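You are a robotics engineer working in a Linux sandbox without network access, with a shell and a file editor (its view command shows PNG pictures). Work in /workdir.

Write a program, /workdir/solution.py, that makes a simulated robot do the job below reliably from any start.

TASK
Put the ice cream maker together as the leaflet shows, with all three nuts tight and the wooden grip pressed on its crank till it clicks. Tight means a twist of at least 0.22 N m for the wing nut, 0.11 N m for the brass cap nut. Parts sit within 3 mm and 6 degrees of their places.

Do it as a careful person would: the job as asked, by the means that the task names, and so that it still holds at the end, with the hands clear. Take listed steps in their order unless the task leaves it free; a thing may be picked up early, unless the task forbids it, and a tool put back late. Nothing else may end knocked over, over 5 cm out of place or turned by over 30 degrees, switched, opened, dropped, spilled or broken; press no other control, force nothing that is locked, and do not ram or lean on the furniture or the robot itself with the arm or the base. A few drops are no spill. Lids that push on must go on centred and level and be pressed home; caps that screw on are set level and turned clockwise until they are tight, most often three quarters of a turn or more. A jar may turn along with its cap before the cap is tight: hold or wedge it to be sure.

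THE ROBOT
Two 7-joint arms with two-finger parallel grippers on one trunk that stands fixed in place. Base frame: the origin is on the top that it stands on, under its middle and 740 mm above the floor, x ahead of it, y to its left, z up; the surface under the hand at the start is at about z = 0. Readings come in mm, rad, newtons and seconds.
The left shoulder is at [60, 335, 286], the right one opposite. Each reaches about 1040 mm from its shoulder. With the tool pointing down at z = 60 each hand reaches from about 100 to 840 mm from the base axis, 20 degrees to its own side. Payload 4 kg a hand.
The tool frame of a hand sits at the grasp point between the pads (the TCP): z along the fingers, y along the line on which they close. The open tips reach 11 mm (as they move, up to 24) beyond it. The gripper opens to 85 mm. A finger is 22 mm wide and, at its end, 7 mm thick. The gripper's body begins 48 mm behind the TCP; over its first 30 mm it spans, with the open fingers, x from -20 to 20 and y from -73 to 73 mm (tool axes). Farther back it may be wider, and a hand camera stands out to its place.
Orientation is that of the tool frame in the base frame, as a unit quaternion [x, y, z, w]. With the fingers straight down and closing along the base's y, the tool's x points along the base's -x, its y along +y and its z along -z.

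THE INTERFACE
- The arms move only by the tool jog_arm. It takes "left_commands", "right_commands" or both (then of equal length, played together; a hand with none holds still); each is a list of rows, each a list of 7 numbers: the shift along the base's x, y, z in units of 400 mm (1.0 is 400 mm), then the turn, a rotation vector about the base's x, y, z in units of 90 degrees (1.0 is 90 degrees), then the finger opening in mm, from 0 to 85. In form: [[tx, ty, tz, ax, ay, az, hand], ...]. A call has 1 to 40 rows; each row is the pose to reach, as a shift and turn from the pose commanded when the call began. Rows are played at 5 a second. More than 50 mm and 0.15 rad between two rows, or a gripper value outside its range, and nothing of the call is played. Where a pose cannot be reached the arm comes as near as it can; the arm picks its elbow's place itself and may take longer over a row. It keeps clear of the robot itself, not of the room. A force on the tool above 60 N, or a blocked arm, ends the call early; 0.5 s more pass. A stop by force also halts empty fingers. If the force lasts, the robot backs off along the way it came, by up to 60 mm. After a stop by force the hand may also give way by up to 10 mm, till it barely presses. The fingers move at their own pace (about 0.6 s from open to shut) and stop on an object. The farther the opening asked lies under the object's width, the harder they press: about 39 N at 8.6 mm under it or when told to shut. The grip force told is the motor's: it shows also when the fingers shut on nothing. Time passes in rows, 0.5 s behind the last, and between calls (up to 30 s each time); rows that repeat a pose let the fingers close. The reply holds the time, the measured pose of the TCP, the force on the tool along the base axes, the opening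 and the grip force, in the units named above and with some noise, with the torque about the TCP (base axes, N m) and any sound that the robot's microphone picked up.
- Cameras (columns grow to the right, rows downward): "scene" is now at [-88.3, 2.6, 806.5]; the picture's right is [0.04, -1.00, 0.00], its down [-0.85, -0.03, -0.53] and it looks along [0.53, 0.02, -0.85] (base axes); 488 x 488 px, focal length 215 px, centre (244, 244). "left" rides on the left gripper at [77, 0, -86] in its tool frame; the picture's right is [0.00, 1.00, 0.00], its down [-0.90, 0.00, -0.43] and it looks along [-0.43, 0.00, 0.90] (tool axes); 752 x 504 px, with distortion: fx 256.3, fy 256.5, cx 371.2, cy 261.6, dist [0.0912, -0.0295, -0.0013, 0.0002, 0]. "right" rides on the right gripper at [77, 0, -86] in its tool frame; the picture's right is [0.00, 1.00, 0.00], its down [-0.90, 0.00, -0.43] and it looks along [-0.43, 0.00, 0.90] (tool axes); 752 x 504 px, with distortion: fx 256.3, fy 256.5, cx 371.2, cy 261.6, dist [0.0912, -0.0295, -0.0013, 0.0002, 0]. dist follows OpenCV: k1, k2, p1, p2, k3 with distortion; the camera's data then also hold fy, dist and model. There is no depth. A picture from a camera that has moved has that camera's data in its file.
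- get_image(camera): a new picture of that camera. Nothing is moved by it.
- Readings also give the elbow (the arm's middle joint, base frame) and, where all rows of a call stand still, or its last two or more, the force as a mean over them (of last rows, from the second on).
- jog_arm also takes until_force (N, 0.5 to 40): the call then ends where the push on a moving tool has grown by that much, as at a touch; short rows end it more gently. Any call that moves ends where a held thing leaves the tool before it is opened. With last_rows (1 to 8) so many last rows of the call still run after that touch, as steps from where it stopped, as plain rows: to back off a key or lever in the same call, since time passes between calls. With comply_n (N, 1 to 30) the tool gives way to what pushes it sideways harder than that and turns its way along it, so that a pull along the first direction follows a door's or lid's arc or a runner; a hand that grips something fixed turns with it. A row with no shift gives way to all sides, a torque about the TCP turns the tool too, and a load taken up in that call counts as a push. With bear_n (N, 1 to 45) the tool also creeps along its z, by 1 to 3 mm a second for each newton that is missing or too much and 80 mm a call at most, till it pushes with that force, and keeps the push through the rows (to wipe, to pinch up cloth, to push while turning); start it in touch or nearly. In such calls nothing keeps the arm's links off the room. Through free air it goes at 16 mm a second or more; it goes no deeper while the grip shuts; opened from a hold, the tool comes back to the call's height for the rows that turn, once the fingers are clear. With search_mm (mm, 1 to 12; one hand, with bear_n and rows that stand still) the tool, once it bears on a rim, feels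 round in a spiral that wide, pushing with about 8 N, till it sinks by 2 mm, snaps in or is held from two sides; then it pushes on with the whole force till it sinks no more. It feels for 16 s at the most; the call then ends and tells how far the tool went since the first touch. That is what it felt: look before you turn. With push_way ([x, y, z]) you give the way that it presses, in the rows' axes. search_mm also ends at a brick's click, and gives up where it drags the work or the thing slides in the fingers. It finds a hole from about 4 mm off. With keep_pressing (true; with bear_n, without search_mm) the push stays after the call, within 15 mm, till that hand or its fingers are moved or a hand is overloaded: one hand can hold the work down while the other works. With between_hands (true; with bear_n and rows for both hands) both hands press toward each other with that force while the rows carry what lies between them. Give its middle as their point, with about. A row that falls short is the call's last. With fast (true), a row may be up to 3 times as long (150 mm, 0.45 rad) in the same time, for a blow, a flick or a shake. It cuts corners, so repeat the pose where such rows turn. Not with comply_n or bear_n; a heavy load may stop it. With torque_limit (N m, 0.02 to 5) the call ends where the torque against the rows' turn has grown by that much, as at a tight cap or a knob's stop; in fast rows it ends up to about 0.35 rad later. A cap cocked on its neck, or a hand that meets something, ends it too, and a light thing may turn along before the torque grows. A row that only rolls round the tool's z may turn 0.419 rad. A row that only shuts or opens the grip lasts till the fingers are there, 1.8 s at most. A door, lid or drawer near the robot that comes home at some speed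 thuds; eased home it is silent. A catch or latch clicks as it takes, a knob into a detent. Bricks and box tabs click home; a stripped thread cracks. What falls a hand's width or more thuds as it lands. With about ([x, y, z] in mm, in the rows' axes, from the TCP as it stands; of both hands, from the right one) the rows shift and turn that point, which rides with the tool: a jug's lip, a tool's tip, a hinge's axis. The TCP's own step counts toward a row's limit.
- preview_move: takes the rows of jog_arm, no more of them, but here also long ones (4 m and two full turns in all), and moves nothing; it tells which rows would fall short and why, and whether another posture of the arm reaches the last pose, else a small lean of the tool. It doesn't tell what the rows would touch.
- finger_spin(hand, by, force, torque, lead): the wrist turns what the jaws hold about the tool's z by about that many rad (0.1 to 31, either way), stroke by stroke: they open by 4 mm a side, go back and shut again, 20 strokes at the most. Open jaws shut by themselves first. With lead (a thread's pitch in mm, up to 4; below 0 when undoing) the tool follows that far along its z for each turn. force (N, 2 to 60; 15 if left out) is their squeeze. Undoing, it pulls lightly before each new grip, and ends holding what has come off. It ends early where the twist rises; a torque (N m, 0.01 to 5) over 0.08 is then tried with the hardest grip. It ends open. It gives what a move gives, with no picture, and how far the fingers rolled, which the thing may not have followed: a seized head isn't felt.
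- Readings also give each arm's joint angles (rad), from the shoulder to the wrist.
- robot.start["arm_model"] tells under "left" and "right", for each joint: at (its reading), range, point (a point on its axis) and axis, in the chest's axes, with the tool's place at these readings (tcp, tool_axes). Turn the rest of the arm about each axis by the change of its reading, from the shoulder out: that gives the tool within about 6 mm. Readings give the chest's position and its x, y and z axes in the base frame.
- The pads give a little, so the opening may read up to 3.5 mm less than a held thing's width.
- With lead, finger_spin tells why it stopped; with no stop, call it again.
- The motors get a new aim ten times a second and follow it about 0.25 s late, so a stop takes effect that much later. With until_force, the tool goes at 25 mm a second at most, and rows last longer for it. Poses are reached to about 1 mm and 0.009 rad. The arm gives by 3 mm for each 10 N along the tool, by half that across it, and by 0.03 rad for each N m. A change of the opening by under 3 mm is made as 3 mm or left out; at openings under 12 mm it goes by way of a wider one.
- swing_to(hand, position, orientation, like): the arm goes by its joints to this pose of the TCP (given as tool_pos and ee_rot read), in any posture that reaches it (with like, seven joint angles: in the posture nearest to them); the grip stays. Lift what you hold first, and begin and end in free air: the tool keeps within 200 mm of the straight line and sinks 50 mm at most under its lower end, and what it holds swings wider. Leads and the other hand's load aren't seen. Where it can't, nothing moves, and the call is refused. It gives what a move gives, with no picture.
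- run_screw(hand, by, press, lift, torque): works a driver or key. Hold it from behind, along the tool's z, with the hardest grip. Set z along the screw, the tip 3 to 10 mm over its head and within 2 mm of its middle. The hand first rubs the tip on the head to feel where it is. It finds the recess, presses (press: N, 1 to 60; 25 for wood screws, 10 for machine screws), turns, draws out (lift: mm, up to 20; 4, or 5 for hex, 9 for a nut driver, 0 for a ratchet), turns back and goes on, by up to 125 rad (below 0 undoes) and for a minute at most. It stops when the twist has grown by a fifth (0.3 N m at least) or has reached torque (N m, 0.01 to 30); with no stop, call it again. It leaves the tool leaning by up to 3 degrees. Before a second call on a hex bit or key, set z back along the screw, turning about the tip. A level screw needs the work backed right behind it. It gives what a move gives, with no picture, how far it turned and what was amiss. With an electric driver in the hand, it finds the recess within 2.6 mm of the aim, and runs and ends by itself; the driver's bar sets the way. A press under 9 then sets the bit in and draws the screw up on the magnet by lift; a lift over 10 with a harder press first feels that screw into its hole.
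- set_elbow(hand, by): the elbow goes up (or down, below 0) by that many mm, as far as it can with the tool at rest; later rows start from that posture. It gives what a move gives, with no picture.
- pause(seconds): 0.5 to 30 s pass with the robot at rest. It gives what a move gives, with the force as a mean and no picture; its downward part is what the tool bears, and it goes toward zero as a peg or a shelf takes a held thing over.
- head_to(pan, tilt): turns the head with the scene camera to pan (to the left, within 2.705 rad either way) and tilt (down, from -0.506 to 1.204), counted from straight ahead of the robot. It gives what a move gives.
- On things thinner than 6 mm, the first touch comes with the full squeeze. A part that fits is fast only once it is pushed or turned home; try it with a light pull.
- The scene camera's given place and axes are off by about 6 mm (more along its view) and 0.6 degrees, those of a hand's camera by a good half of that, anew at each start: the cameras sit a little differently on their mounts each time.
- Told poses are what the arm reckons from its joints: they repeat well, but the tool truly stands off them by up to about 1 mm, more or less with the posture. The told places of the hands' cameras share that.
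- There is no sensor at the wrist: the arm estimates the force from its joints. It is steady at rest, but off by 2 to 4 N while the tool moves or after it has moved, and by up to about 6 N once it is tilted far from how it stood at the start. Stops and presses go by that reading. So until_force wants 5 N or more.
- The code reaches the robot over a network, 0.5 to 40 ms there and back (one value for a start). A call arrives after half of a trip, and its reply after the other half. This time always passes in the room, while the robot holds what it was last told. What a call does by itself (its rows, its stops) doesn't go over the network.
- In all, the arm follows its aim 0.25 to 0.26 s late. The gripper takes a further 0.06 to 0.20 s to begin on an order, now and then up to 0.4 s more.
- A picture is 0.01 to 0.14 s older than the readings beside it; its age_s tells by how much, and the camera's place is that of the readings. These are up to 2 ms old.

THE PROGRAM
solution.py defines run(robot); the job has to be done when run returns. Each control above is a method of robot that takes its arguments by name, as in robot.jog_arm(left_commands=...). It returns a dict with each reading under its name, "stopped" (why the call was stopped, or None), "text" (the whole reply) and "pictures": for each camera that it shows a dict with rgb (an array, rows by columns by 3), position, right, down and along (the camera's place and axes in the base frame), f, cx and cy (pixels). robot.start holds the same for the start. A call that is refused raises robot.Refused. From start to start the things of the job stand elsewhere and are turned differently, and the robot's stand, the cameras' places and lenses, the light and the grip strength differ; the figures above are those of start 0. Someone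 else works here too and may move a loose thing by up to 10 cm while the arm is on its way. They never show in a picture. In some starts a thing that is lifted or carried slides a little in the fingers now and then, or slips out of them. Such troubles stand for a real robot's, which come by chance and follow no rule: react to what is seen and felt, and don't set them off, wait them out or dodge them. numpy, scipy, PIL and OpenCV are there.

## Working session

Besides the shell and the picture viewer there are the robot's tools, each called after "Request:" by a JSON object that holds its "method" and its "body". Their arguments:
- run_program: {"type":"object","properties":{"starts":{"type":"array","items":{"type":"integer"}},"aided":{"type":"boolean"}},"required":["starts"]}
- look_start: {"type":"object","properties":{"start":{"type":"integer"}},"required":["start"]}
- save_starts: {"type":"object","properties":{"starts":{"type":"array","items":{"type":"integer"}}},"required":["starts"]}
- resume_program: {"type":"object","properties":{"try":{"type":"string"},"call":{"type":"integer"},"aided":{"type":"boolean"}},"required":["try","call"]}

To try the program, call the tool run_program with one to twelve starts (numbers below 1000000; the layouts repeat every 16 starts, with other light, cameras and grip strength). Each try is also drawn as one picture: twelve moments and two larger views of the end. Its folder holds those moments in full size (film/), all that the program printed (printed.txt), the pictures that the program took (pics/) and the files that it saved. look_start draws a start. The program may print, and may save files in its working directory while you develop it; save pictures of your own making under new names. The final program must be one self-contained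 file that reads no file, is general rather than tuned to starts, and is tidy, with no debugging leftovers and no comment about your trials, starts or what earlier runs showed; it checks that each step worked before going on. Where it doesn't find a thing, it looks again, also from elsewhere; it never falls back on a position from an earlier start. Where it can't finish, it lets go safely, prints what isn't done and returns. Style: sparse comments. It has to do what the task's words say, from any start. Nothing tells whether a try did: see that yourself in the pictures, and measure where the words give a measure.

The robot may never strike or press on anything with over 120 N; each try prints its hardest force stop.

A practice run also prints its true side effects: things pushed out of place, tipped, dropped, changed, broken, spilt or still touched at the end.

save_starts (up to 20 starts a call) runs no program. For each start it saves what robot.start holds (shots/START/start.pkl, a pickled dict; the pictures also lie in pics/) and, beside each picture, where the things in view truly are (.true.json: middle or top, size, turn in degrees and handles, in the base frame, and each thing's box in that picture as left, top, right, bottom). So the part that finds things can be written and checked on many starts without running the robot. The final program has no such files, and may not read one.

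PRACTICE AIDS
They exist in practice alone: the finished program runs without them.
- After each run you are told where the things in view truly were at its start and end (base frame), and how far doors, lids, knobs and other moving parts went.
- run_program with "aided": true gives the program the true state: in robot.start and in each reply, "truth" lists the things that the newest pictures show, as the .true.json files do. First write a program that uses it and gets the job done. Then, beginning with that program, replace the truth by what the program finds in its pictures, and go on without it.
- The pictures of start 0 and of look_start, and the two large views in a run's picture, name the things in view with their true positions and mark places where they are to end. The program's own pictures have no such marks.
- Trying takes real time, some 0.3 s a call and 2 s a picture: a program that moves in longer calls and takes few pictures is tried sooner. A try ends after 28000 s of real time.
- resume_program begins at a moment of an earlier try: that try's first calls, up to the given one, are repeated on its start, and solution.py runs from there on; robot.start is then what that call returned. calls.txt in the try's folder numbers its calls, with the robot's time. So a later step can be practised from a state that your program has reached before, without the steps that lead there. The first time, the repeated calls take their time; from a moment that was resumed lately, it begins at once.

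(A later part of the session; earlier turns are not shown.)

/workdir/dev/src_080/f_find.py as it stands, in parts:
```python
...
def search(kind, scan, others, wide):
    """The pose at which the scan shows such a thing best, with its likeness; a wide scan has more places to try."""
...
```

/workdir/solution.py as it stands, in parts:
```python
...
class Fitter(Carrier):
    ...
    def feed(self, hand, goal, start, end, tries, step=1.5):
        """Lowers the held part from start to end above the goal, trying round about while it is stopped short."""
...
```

Request:
{"method": "run_program", "body": {"starts": [4001,4002,4006,4010,4011,4013]}}

```text
start 4001: the program ran to its end; ended at 2325 s after 928 calls; force stops 0; side effects: none; picture: runs/081_start4001/film.png
truly, at the start (base frame, mm): ice cream pail middle [346.0, -134.0, 104.0], turned 135.0 degrees; cream can middle [173.0, 32.0, 81.0], turned 9.0 degrees; dasher middle [325.0, -3.0, 32.0], turned -79.0 degrees; can lid middle [518.0, -282.0, 21.0], turned 36.0 degrees; cross frame middle [687.0, -298.0, 29.0], turned -135.0 degrees; crank arm middle [626.0, -250.0, 26.0], turned 131.0 degrees; wing nut middle [787.0, -281.0, 8.0], turned -107.0 degrees; wing nut middle [741.0, -185.0, 16.0], turned -128.0 degrees; brass cap nut middle [626.0, -94.0, 18.0], turned -150.0 degrees; crank grip middle [677.0, -52.0, 16.0], turned 21.0 degrees; ice cream maker leaflet middle [399.0, -529.0, 133.0], turned 136.0 degrees; ice cream parts board middle [626.0, -237.0, 9.0], turned 135.0 degrees; ice cream parts board middle [244.0, 145.0, 9.0], turned 135.0 degrees
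truly, at the end (base frame, mm): ice cream pail middle [347.0, -135.0, 104.0], turned 134.0 degrees; cream can middle [346.0, -135.0, 89.0], turned -31.0 degrees; can lid middle [347.0, -135.0, 166.0], turned -46.0 degrees; cross frame middle [348.0, -135.0, 192.0], turned 134.0 degrees; crank arm middle [372.0, -112.0, 221.0], turned 43.0 degrees; wing nut middle [424.0, -214.0, 205.0], turned 129.0 degrees; brass cap nut middle [348.0, -134.0, 226.0], turned -62.0 degrees; crank grip middle [397.0, -89.0, 236.0], turned -65.0 degrees; ice cream maker leaflet middle [399.0, -529.0, 133.0], turned 136.0 degrees
truly, parts that move: toaster browning dial turns from 0 (shut) to 250 (open) degrees: 100 at the start, 100 to 100 on the way, 100 at the end; toaster cancel button slides from 0 (shut) to 2 (open) mm: -0 at the start, -0 to -0 on the way, -0 at the end
Trouble in tightening wing nut 1: the wing nut slipped out of the fingers
Trouble in tightening wing nut 2: the wing nut slipped out of the fingers
Trouble in pressing the grip on: the left hand did not get there (stopped in row 4 (left hand): the held thing left the tool; the commanded pose is now the measured one)
Trouble in freeing the left hand: the grip slipped out of the fingers
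The ice cream maker is put together.

start 4002: the program ran to its end; ended at 2034 s after 779 calls; force stops 0; side effects: none; picture: runs/081_start4002/film.png
truly, at the start (base frame, mm): ice cream pail middle [382.0, -28.0, 104.0], turned 135.0 degrees; cream can middle [200.0, 101.0, 78.0], turned 19.0 degrees; dasher middle [128.0, 388.0, 32.0], turned 62.0 degrees; can lid middle [564.0, -183.0, 21.0], turned 11.0 degrees; cross frame middle [722.0, -192.0, 29.0], turned -135.0 degrees; crank arm middle [640.0, -93.0, 26.0], turned 135.0 degrees; wing nut middle [552.0, 216.0, 8.0], turned 42.0 degrees; wing nut middle [709.0, 59.0, 8.0], turned 160.0 degrees; brass cap nut middle [540.0, 153.0, 10.0], turned 81.0 degrees; crank grip middle [575.0, 9.0, 12.0], turned -3.0 degrees; ice cream parts board middle [294.0, 251.0, 9.0], turned 135.0 degrees; ice cream maker leaflet middle [448.0, -393.0, 133.0], turned 138.0 degrees
truly, at the end (base frame, mm): ice cream pail middle [385.0, -23.0, 104.0], turned 129.0 degrees; cream can middle [384.0, -23.0, 89.0], turned -130.0 degrees; can lid middle [384.0, -24.0, 166.0], turned 141.0 degrees; cross frame middle [384.0, -23.0, 192.0], turned -51.0 degrees; crank arm middle [410.0, -2.0, 221.0], turned 39.0 degrees; wing nut middle [455.0, -108.0, 205.0], turned -122.0 degrees; wing nut middle [316.0, 62.0, 205.0], turned -118.0 degrees; brass cap nut middle [385.0, -23.0, 226.0], turned 133.0 degrees; crank grip middle [436.0, 20.0, 237.0], turned 179.0 degrees; ice cream maker leaflet middle [448.0, -393.0, 133.0], turned 138.0 degrees
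truly, parts that move: toaster browning dial turns from 0 (shut) to 250 (open) degrees: 100 at the start, 100 to 100 on the way, 100 at the end; toaster cancel button slides from 0 (shut) to 2 (open) mm: -0 at the start, -0 to -0 on the way, -0 at the end; toaster lever slides from 0 (shut) to 76 (open) mm: -0 at the start, -0 to -0 on the way, -0 at the end
The ice cream maker is put together.

start 4006: the program ran to its end; ended at 1965 s after 752 calls; force stops 0; side effects: none; picture: runs/081_start4006/film.png
truly, at the start (base frame, mm): ice cream pail middle [382.0, -28.0, 104.0], turned 135.0 degrees; cream can middle [233.0, 154.0, 81.0], turned -92.0 degrees; dasher middle [424.0, 121.0, 32.0], turned 120.0 degrees; can lid middle [569.0, -152.0, 21.0], turned 135.0 degrees; cross frame middle [722.0, -192.0, 29.0], turned -135.0 degrees; crank arm middle [640.0, -93.0, 26.0], turned 135.0 degrees; wing nut middle [814.0, -173.0, 8.0], turned 46.0 degrees; wing nut middle [679.0, 74.0, 8.0], turned -155.0 degrees; brass cap nut middle [748.0, -317.0, 10.0], turned 19.0 degrees; crank grip middle [616.0, 96.0, 12.0], turned 27.0 degrees; ice cream maker leaflet middle [453.0, -393.0, 133.0], turned 134.0 degrees; ice cream parts board middle [292.0, 257.0, 9.0], turned 133.0 degrees
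truly, at the end (base frame, mm): ice cream pail middle [382.0, -26.0, 104.0], turned 133.0 degrees; cream can middle [380.0, -27.0, 89.0], turned 50.0 degrees; can lid middle [382.0, -26.0, 166.0], turned -159.0 degrees; cross frame middle [382.0, -26.0, 192.0], turned -47.0 degrees; crank arm middle [406.0, -4.0, 221.0], turned 42.0 degrees; wing nut middle [457.0, -107.0, 205.0], turned 5.0 degrees; wing nut middle [307.0, 54.0, 205.0], turned 158.0 degrees; brass cap nut middle [383.0, -25.0, 226.0], turned -24.0 degrees; crank grip middle [432.0, 19.0, 236.0], turned 152.0 degrees; ice cream maker leaflet middle [453.0, -393.0, 133.0], turned 134.0 degrees
truly, parts that move: toaster browning dial turns from 0 (shut) to 250 (open) degrees: 100 at the start, 100 to 100 on the way, 100 at the end; toaster lever slides from 0 (shut) to 76 (open) mm: -0 at the start, -0 to -0 on the way, -0 at the end; toaster cancel button slides from 0 (shut) to 2 (open) mm: -0 at the start, -0 to -0 on the way, -0 at the end
The ice cream maker is put together.

start 4010: the program ran to its end; ended at 1920 s after 770 calls; force stops 0; side effects: none; picture: runs/081_start4010/film.png
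truly, at the start (base frame, mm): ice cream pail middle [311.0, -170.0, 104.0], turned 135.0 degrees; cream can middle [135.0, -48.0, 78.0], turned 133.0 degrees; dasher middle [330.0, 24.0, 32.0], turned 75.0 degrees; can lid middle [498.0, -294.0, 21.0], turned 135.0 degrees; cross frame middle [674.0, -339.0, 29.0], turned 44.0 degrees; crank arm middle [569.0, -234.0, 26.0], turned 135.0 degrees; wing nut middle [721.0, -374.0, 8.0], turned 110.0 degrees; wing nut middle [655.0, -130.0, 16.0], turned 25.0 degrees; brass cap nut middle [534.0, -43.0, 10.0], turned -162.0 degrees; crank grip middle [717.0, -167.0, 16.0], turned 45.0 degrees; ice cream maker leaflet middle [370.0, -550.0, 133.0], turned 139.0 degrees; ice cream parts board middle [590.0, -272.0, 9.0], turned 135.0 degrees; ice cream parts board middle [217.0, 113.0, 9.0], turned 135.0 degrees
truly, at the end (base frame, mm): ice cream pail middle [311.0, -170.0, 104.0], turned 134.0 degrees; cream can middle [310.0, -170.0, 89.0], turned -68.0 degrees; can lid middle [311.0, -170.0, 166.0], turned 99.0 degrees; cross frame middle [312.0, -170.0, 192.0], turned 134.0 degrees; crank arm middle [336.0, -147.0, 221.0], turned 42.0 degrees; wing nut middle [235.0, -90.0, 205.0], turned 143.0 degrees; wing nut middle [387.0, -249.0, 205.0], turned -142.0 degrees; brass cap nut middle [313.0, -169.0, 226.0], turned -89.0 degrees; crank grip middle [362.0, -124.0, 236.0], turned 90.0 degrees; ice cream maker leaflet middle [370.0, -550.0, 133.0], turned 139.0 degrees
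truly, parts that move: toaster browning dial turns from 0 (shut) to 250 (open) degrees: 100 at the start, 100 to 100 on the way, 100 at the end; toaster cancel button slides from 0 (shut) to 2 (open) mm: -0 at the start, -0 to -0 on the way, -0 at the end; toaster lever slides from 0 (shut) to 76 (open) mm: -0 at the start, -0 to -0 on the way, -0 at the end
The ice cream maker is put together.

start 4011: the program ran to its end; ended at 2436 s after 1001 calls; force stops 0; side effects: none; picture: runs/081_start4011/film.png
truly, at the start (base frame, mm): ice cream pail middle [315.0, -159.0, 104.0], turned 135.0 degrees; cream can middle [393.0, 62.0, 77.0], turned 68.0 degrees; dasher middle [210.0, 176.0, 40.0], turned -64.0 degrees; can lid middle [458.0, -335.0, 21.0], turned -60.0 degrees; cross frame middle [654.0, -376.0, 23.0], turned -121.0 degrees; crank arm middle [560.0, -258.0, 26.0], turned -20.0 degrees; wing nut middle [484.0, 28.0, 8.0], turned -150.0 degrees; wing nut middle [527.0, -147.0, 9.0], turned -95.0 degrees; brass cap nut middle [686.0, -137.0, 10.0], turned -29.0 degrees; crank grip middle [523.0, -55.0, 12.0], turned 47.0 degrees; ice cream parts board middle [209.0, 110.0, 9.0], turned 135.0 degrees; ice cream maker leaflet middle [341.0, -540.0, 133.0], turned 133.0 degrees; ice cream parts board middle [590.0, -272.0, 9.0], turned 135.0 degrees
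truly, at the end (base frame, mm): ice cream pail middle [314.0, -160.0, 104.0], turned 134.0 degrees; cream can middle [313.0, -161.0, 89.0], turned -173.0 degrees; can lid middle [313.0, -161.0, 166.0], turned 68.0 degrees; cross frame middle [313.0, -161.0, 192.0], turned -46.0 degrees; crank arm middle [337.0, -137.0, 221.0], turned 45.0 degrees; wing nut middle [390.0, -239.0, 205.0], turned 115.0 degrees; wing nut middle [238.0, -80.0, 205.0], turned 65.0 degrees; brass cap nut middle [314.0, -160.0, 226.0], turned -144.0 degrees; crank grip middle [361.0, -112.0, 237.0], turned 54.0 degrees; ice cream maker leaflet middle [341.0, -540.0, 133.0], turned 133.0 degrees
truly, parts that move: toaster browning dial turns from 0 (shut) to 250 (open) degrees: 100 at the start, 100 to 100 on the way, 100 at the end; toaster cancel button slides from 0 (shut) to 2 (open) mm: -0 at the start, -0 to -0 on the way, -0 at the end; toaster lever slides from 0 (shut) to 76 (open) mm: -0 at the start, -0 to -0 on the way, -0 at the end
Trouble in tightening wing nut 2: the left hand did not get there (stopped in row 4 (left hand): the held thing left the tool; the commanded pose is now the measured one)
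Trouble in freeing the left hand: the wing nut slipped out of the fingers
Trouble in tightening the cap nut: the right arm did not get there (stopped (right hand): the held thing left the tool; the commanded pose is now the measured one)
Trouble in freeing the right hand: the cap nut slipped out of the fingers
The ice cream maker is put together.

start 4013: the program ran to its end; ended at 1974 s after 775 calls; force stops 0; side effects: none; picture: runs/081_start4013/film.png
truly, at the start (base frame, mm): ice cream pail middle [382.0, -99.0, 104.0], turned 135.0 degrees; cream can middle [247.0, 57.0, 81.0], turned -149.0 degrees; dasher middle [241.0, 417.0, 32.0], turned -19.0 degrees; can lid middle [576.0, -215.0, 21.0], turned 132.0 degrees; cross frame middle [727.0, -262.0, 29.0], turned -138.0 degrees; crank arm middle [669.0, -142.0, 26.0], turned 51.0 degrees; wing nut middle [542.0, 95.0, 8.0], turned -128.0 degrees; wing nut middle [623.0, -61.0, 9.0], turned -127.0 degrees; brass cap nut middle [428.0, 62.0, 10.0], turned -120.0 degrees; crank grip middle [642.0, -3.0, 12.0], turned -80.0 degrees; ice cream parts board middle [279.0, 180.0, 9.0], turned 135.0 degrees; ice cream maker leaflet middle [401.0, -454.0, 133.0], turned 127.0 degrees; ice cream parts board middle [669.0, -198.0, 9.0], turned 132.0 degrees
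truly, at the end (base frame, mm): ice cream pail middle [382.0, -98.0, 104.0], turned 131.0 degrees; cream can middle [381.0, -98.0, 89.0], turned 144.0 degrees; can lid middle [381.0, -97.0, 166.0], turned -134.0 degrees; cross frame middle [382.0, -97.0, 192.0], turned -49.0 degrees; crank arm middle [408.0, -75.0, 221.0], turned 38.0 degrees; wing nut middle [310.0, -15.0, 205.0], turned 110.0 degrees; wing nut middle [455.0, -180.0, 205.0], turned -104.0 degrees; brass cap nut middle [382.0, -96.0, 226.0], turned 168.0 degrees; crank grip middle [435.0, -54.0, 236.0], turned -174.0 degrees; ice cream maker leaflet middle [401.0, -454.0, 133.0], turned 127.0 degrees
truly, parts that move: toaster browning dial turns from 0 (shut) to 250 (open) degrees: 100 at the start, 100 to 100 on the way, 100 at the end; toaster cancel button slides from 0 (shut) to 2 (open) mm: -0 at the start, -0 to -0 on the way, -0 at the end
The ice cream maker is put together.
```

View /workdir/runs/081_start4001/film.png

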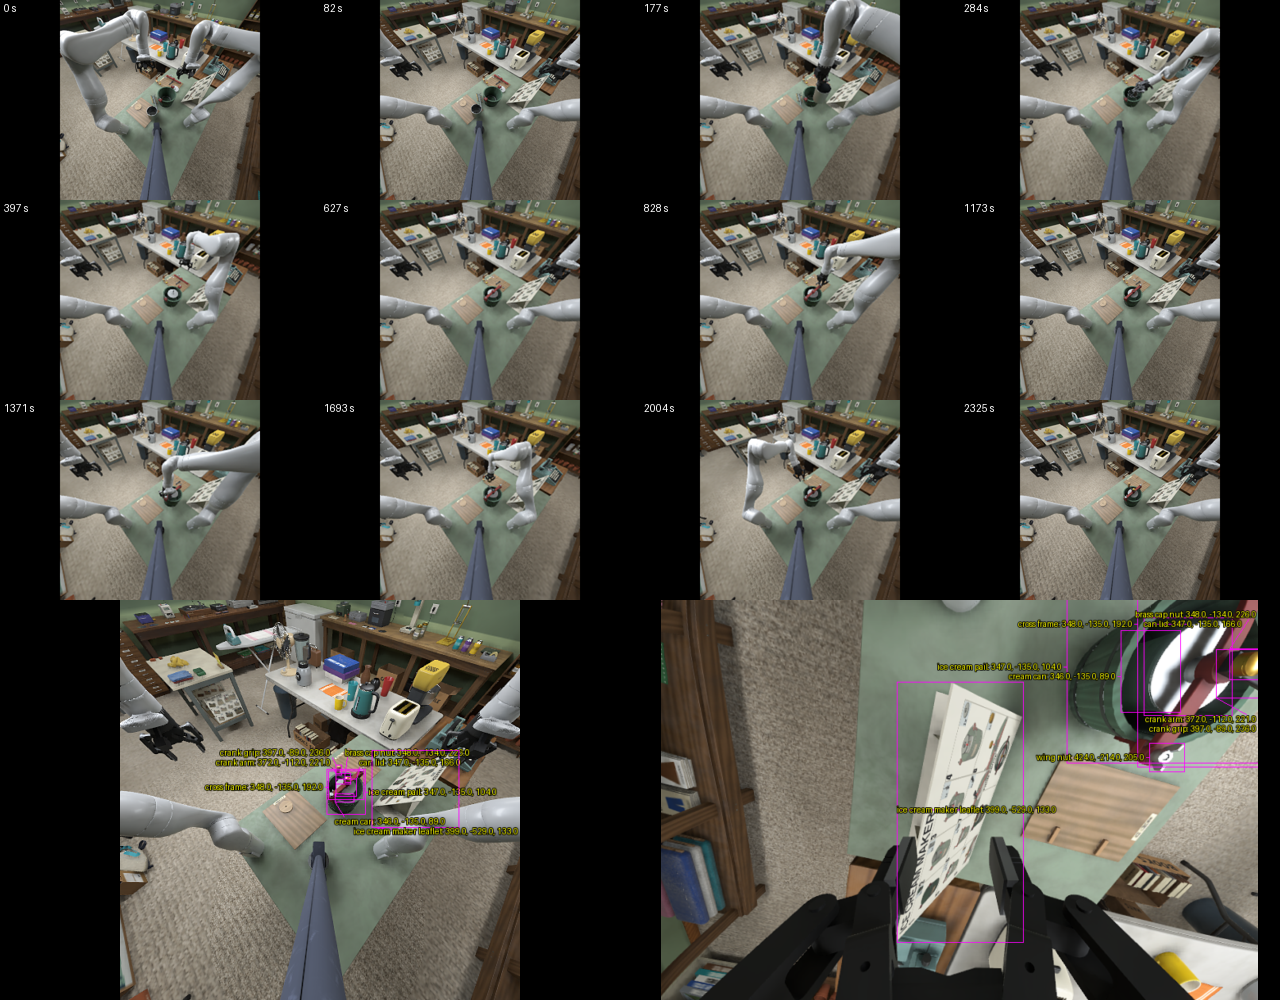

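```bash
cd /workdir && cmp solution.py dev/final_080.py && echo same; for s in 080_start4000 080_start4003 080_start4004 080_start4005 080_start4009 080_start4012 081_start4001 081_start4002 081_start4006 081_start4010 081_start4011 081_start4013; do echo "$s slips: $(grep -c 'slipped out' runs/$s/printed.txt) $(tail -1 runs/$s/printed.txt)"; done; find runs/081_start4001/pics -name '*.png' | sort | tail -6; find runs/081_start4001/film -type f | sort | tail -4; find runs/081_start4001 -maxdepth 1 -type f | head; awk 'length>120' solution.py | wc -l; grep -nE "open\(|pickle|truth|imwrite|start[0-9]|trial|debug" solution.py; grep -n "^import\|^from" solution.py; grep -n "print(" solution.py
```

```text
same
080_start4000 slips: 2 The ice cream maker is put together.
080_start4003 slips: 3 The ice cream maker is put together.
080_start4004 slips: 2 The ice cream maker is put together.
080_start4005 slips: 5 The ice cream maker is put together.
080_start4009 slips: 0 The ice cream maker is put together.
080_start4012 slips: 1 The ice cream maker is put together.
081_start4001 slips: 3 The ice cream maker is put together.
081_start4002 slips: 0 The ice cream maker is put together.
081_start4006 slips: 0 The ice cream maker is put together.
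081_start4010 slips: 0 The ice cream maker is put together.
081_start4011 slips: 2 The ice cream maker is put together.
081_start4013 slips: 0 The ice cream maker is put together.
runs/081_start4001/pics/959_right.png
runs/081_start4001/pics/968_right.png
runs/081_start4001/pics/972_right.png
runs/081_start4001/pics/979_right.png
runs/081_start4001/pics/983_right.png
runs/081_start4001/pics/985_right.png
runs/081_start4001/film/08_1371s.png
runs/081_start4001/film/09_1693s.png
runs/081_start4001/film/10_2004s.png
runs/081_start4001/film/11_2325s.png
runs/081_start4001/calls.txt
runs/081_start4001/solution.py
runs/081_start4001/printed.txt
runs/081_start4001/film.png
0
5:import contextlib
6:import functools
7:import itertools
8:from typing import NamedTuple
10:import cv2
11:import numpy as np
12:from scipy.ndimage import map_coordinates
13:from scipy.optimize import least_squares
14:from scipy.spatial import ConvexHull, cKDTree
15:from scipy.spatial.transform import Rotation
2697:                    print(f"Trouble in freeing the {hand.side} hand: {trouble}")
2718:                print(f"Trouble in {name}: {trouble}")
2728:        print("Not done: " + ", ".join(name for name, _ in steps) if steps else "The ice cream maker is put together.")
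```

```bash
cd /workdir && python3 - <<'EOF'
import glob, re, cv2, numpy as np
def last(run, n):
    fs = [f for f in glob.glob(f'runs/{run}/pics/*.png') if 'scene' not in f]
    return sorted(fs, key=lambda f: int(re.search(r'/(\d+)_\w+\.png', f).group(1)))[-n:]
fs = last('081_start4001', 12); print([f.split('/')[-1] for f in fs])
ims = [cv2.imread(f) for f in (fs[-1], fs[-3], fs[-6], fs[-9])]
cv2.imwrite('/tmp/e4001.png', np.vstack([np.hstack(ims[:2]), np.hstack(ims[2:])]))
runs = [p.split('/')[1] for p in sorted(glob.glob('runs/08[01]_start*'))]
ims = []
for r in runs:
    im = cv2.resize(cv2.imread(last(r, 1)[0]), None, fx=0.6, fy=0.6, interpolation=cv2.INTER_AREA)
    cv2.putText(im, r[-4:], (6, 22), 0, 0.7, (0, 255, 255), 2); ims.append(im)
cv2.imwrite('/tmp/eall.png', np.vstack([np.hstack(ims[k:k + 3]) for k in range(0, 12, 3)]))
EOF
```

```text
['925_right.png', '937_right.png', '940_right.png', '945_right.png', '948_right.png', '953_right.png', '959_right.png', '968_right.png', '972_right.png', '979_right.png', '983_right.png', '985_right.png']
```

View /tmp/e4001.png

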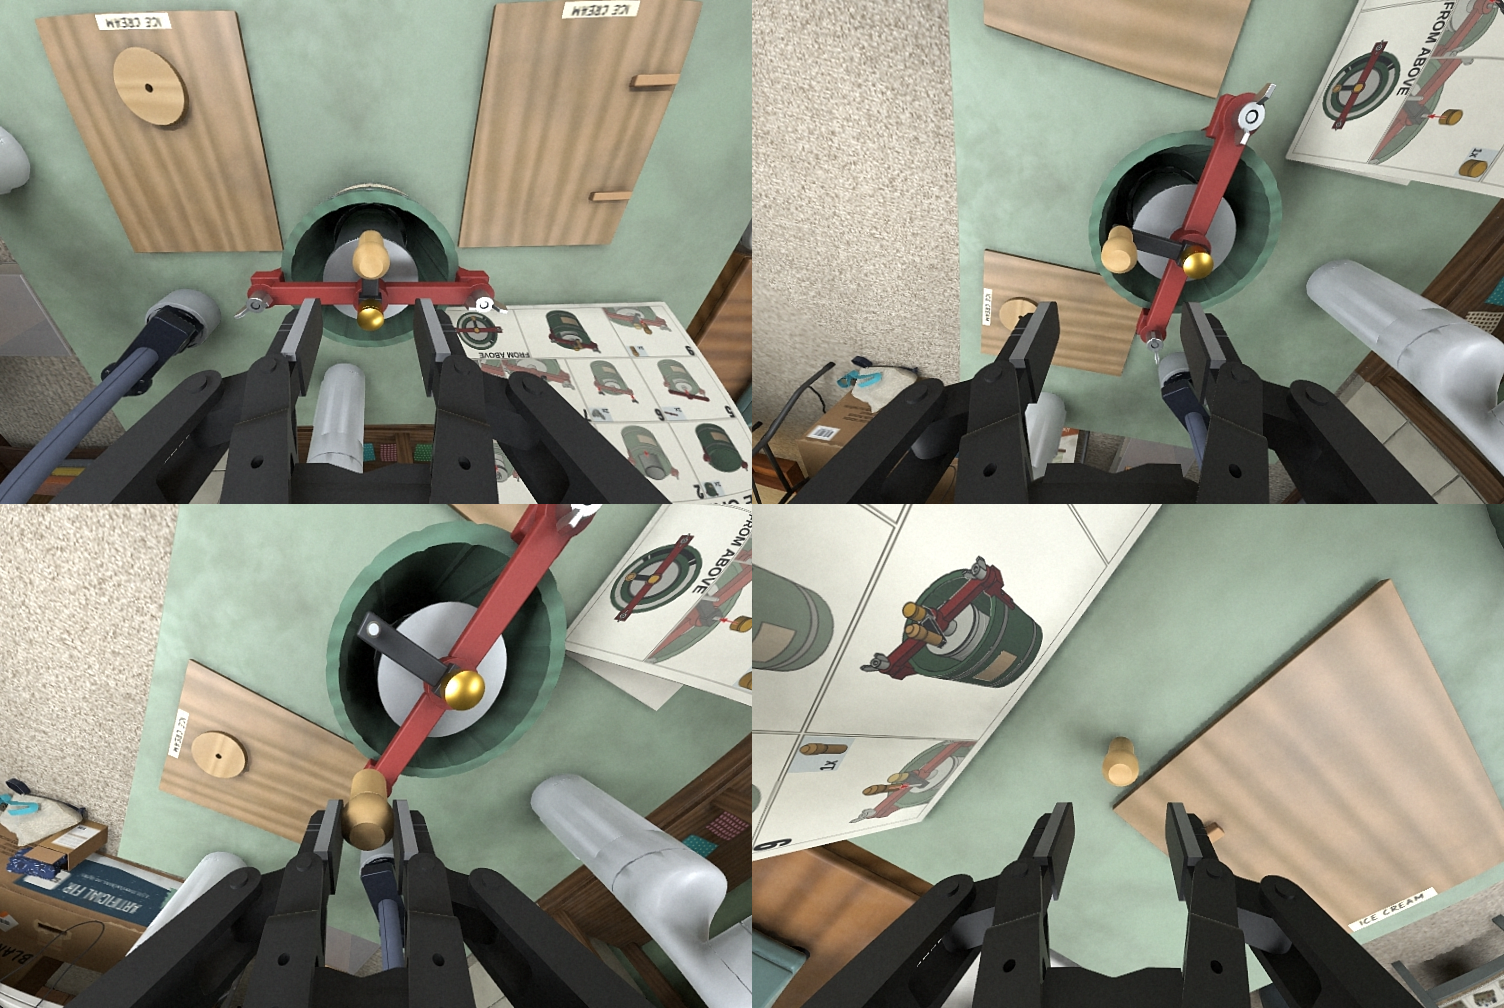

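View /tmp/eall.png

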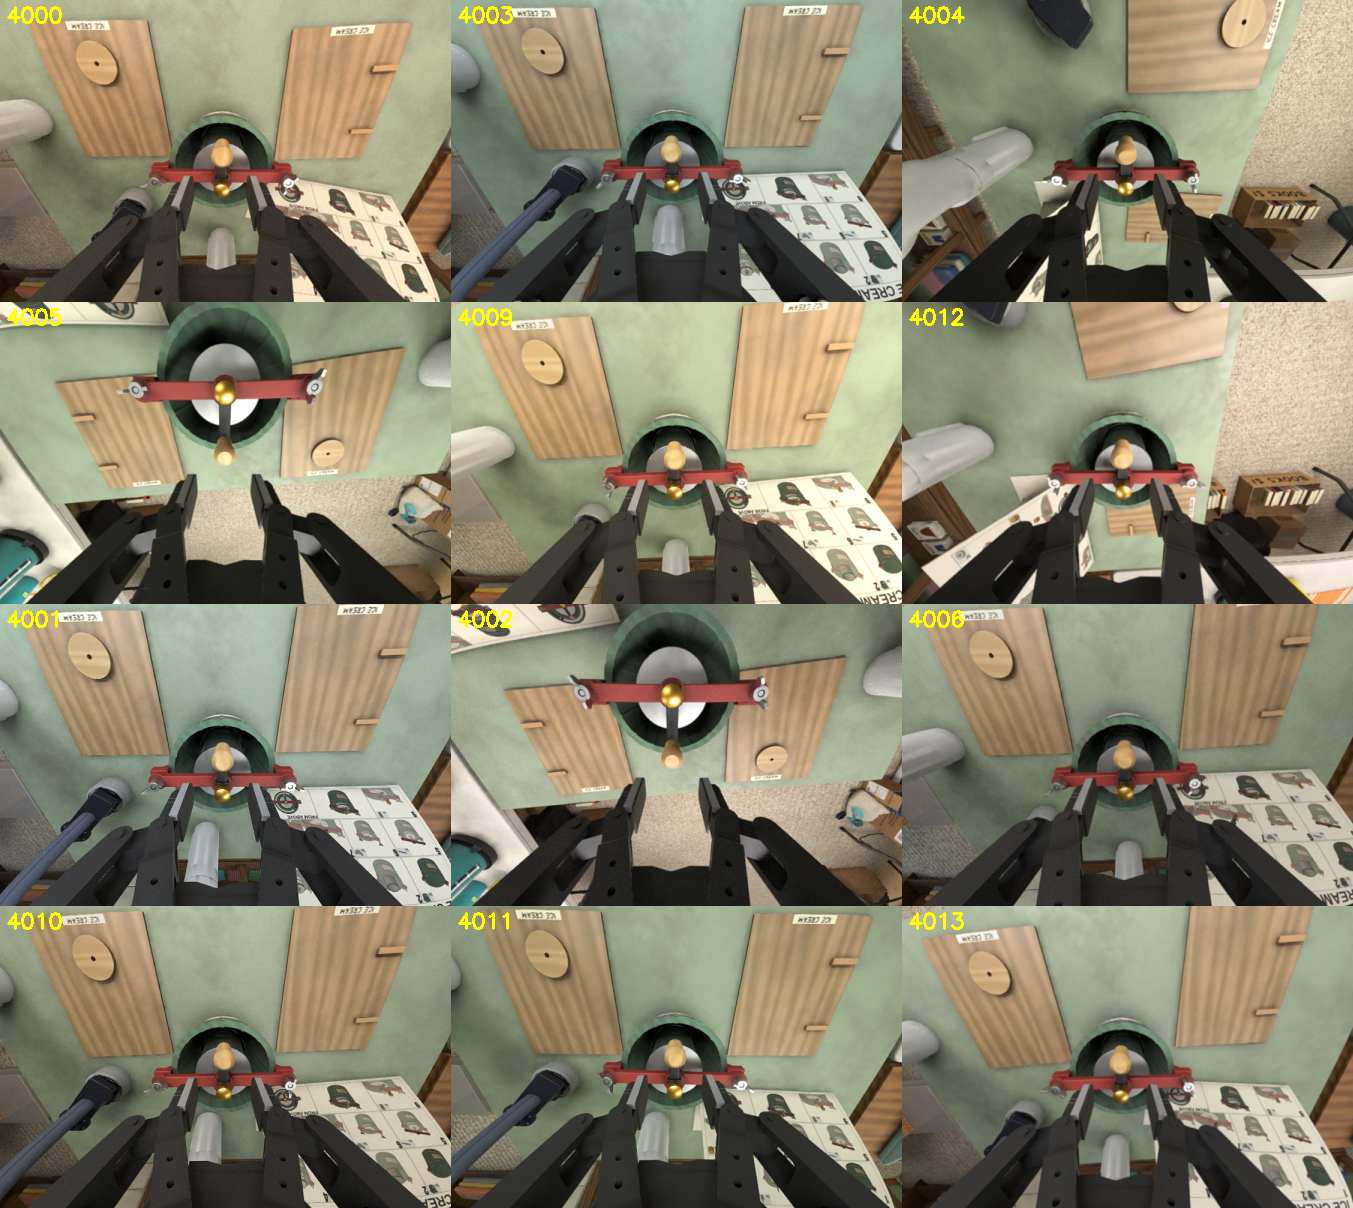

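```bash
cd /workdir
cmp solution.py dev/final_080.py && cmp solution.py runs/081_start4001/solution.py && echo "solution.py is the tested file"
```

```text
solution.py is the tested file
```

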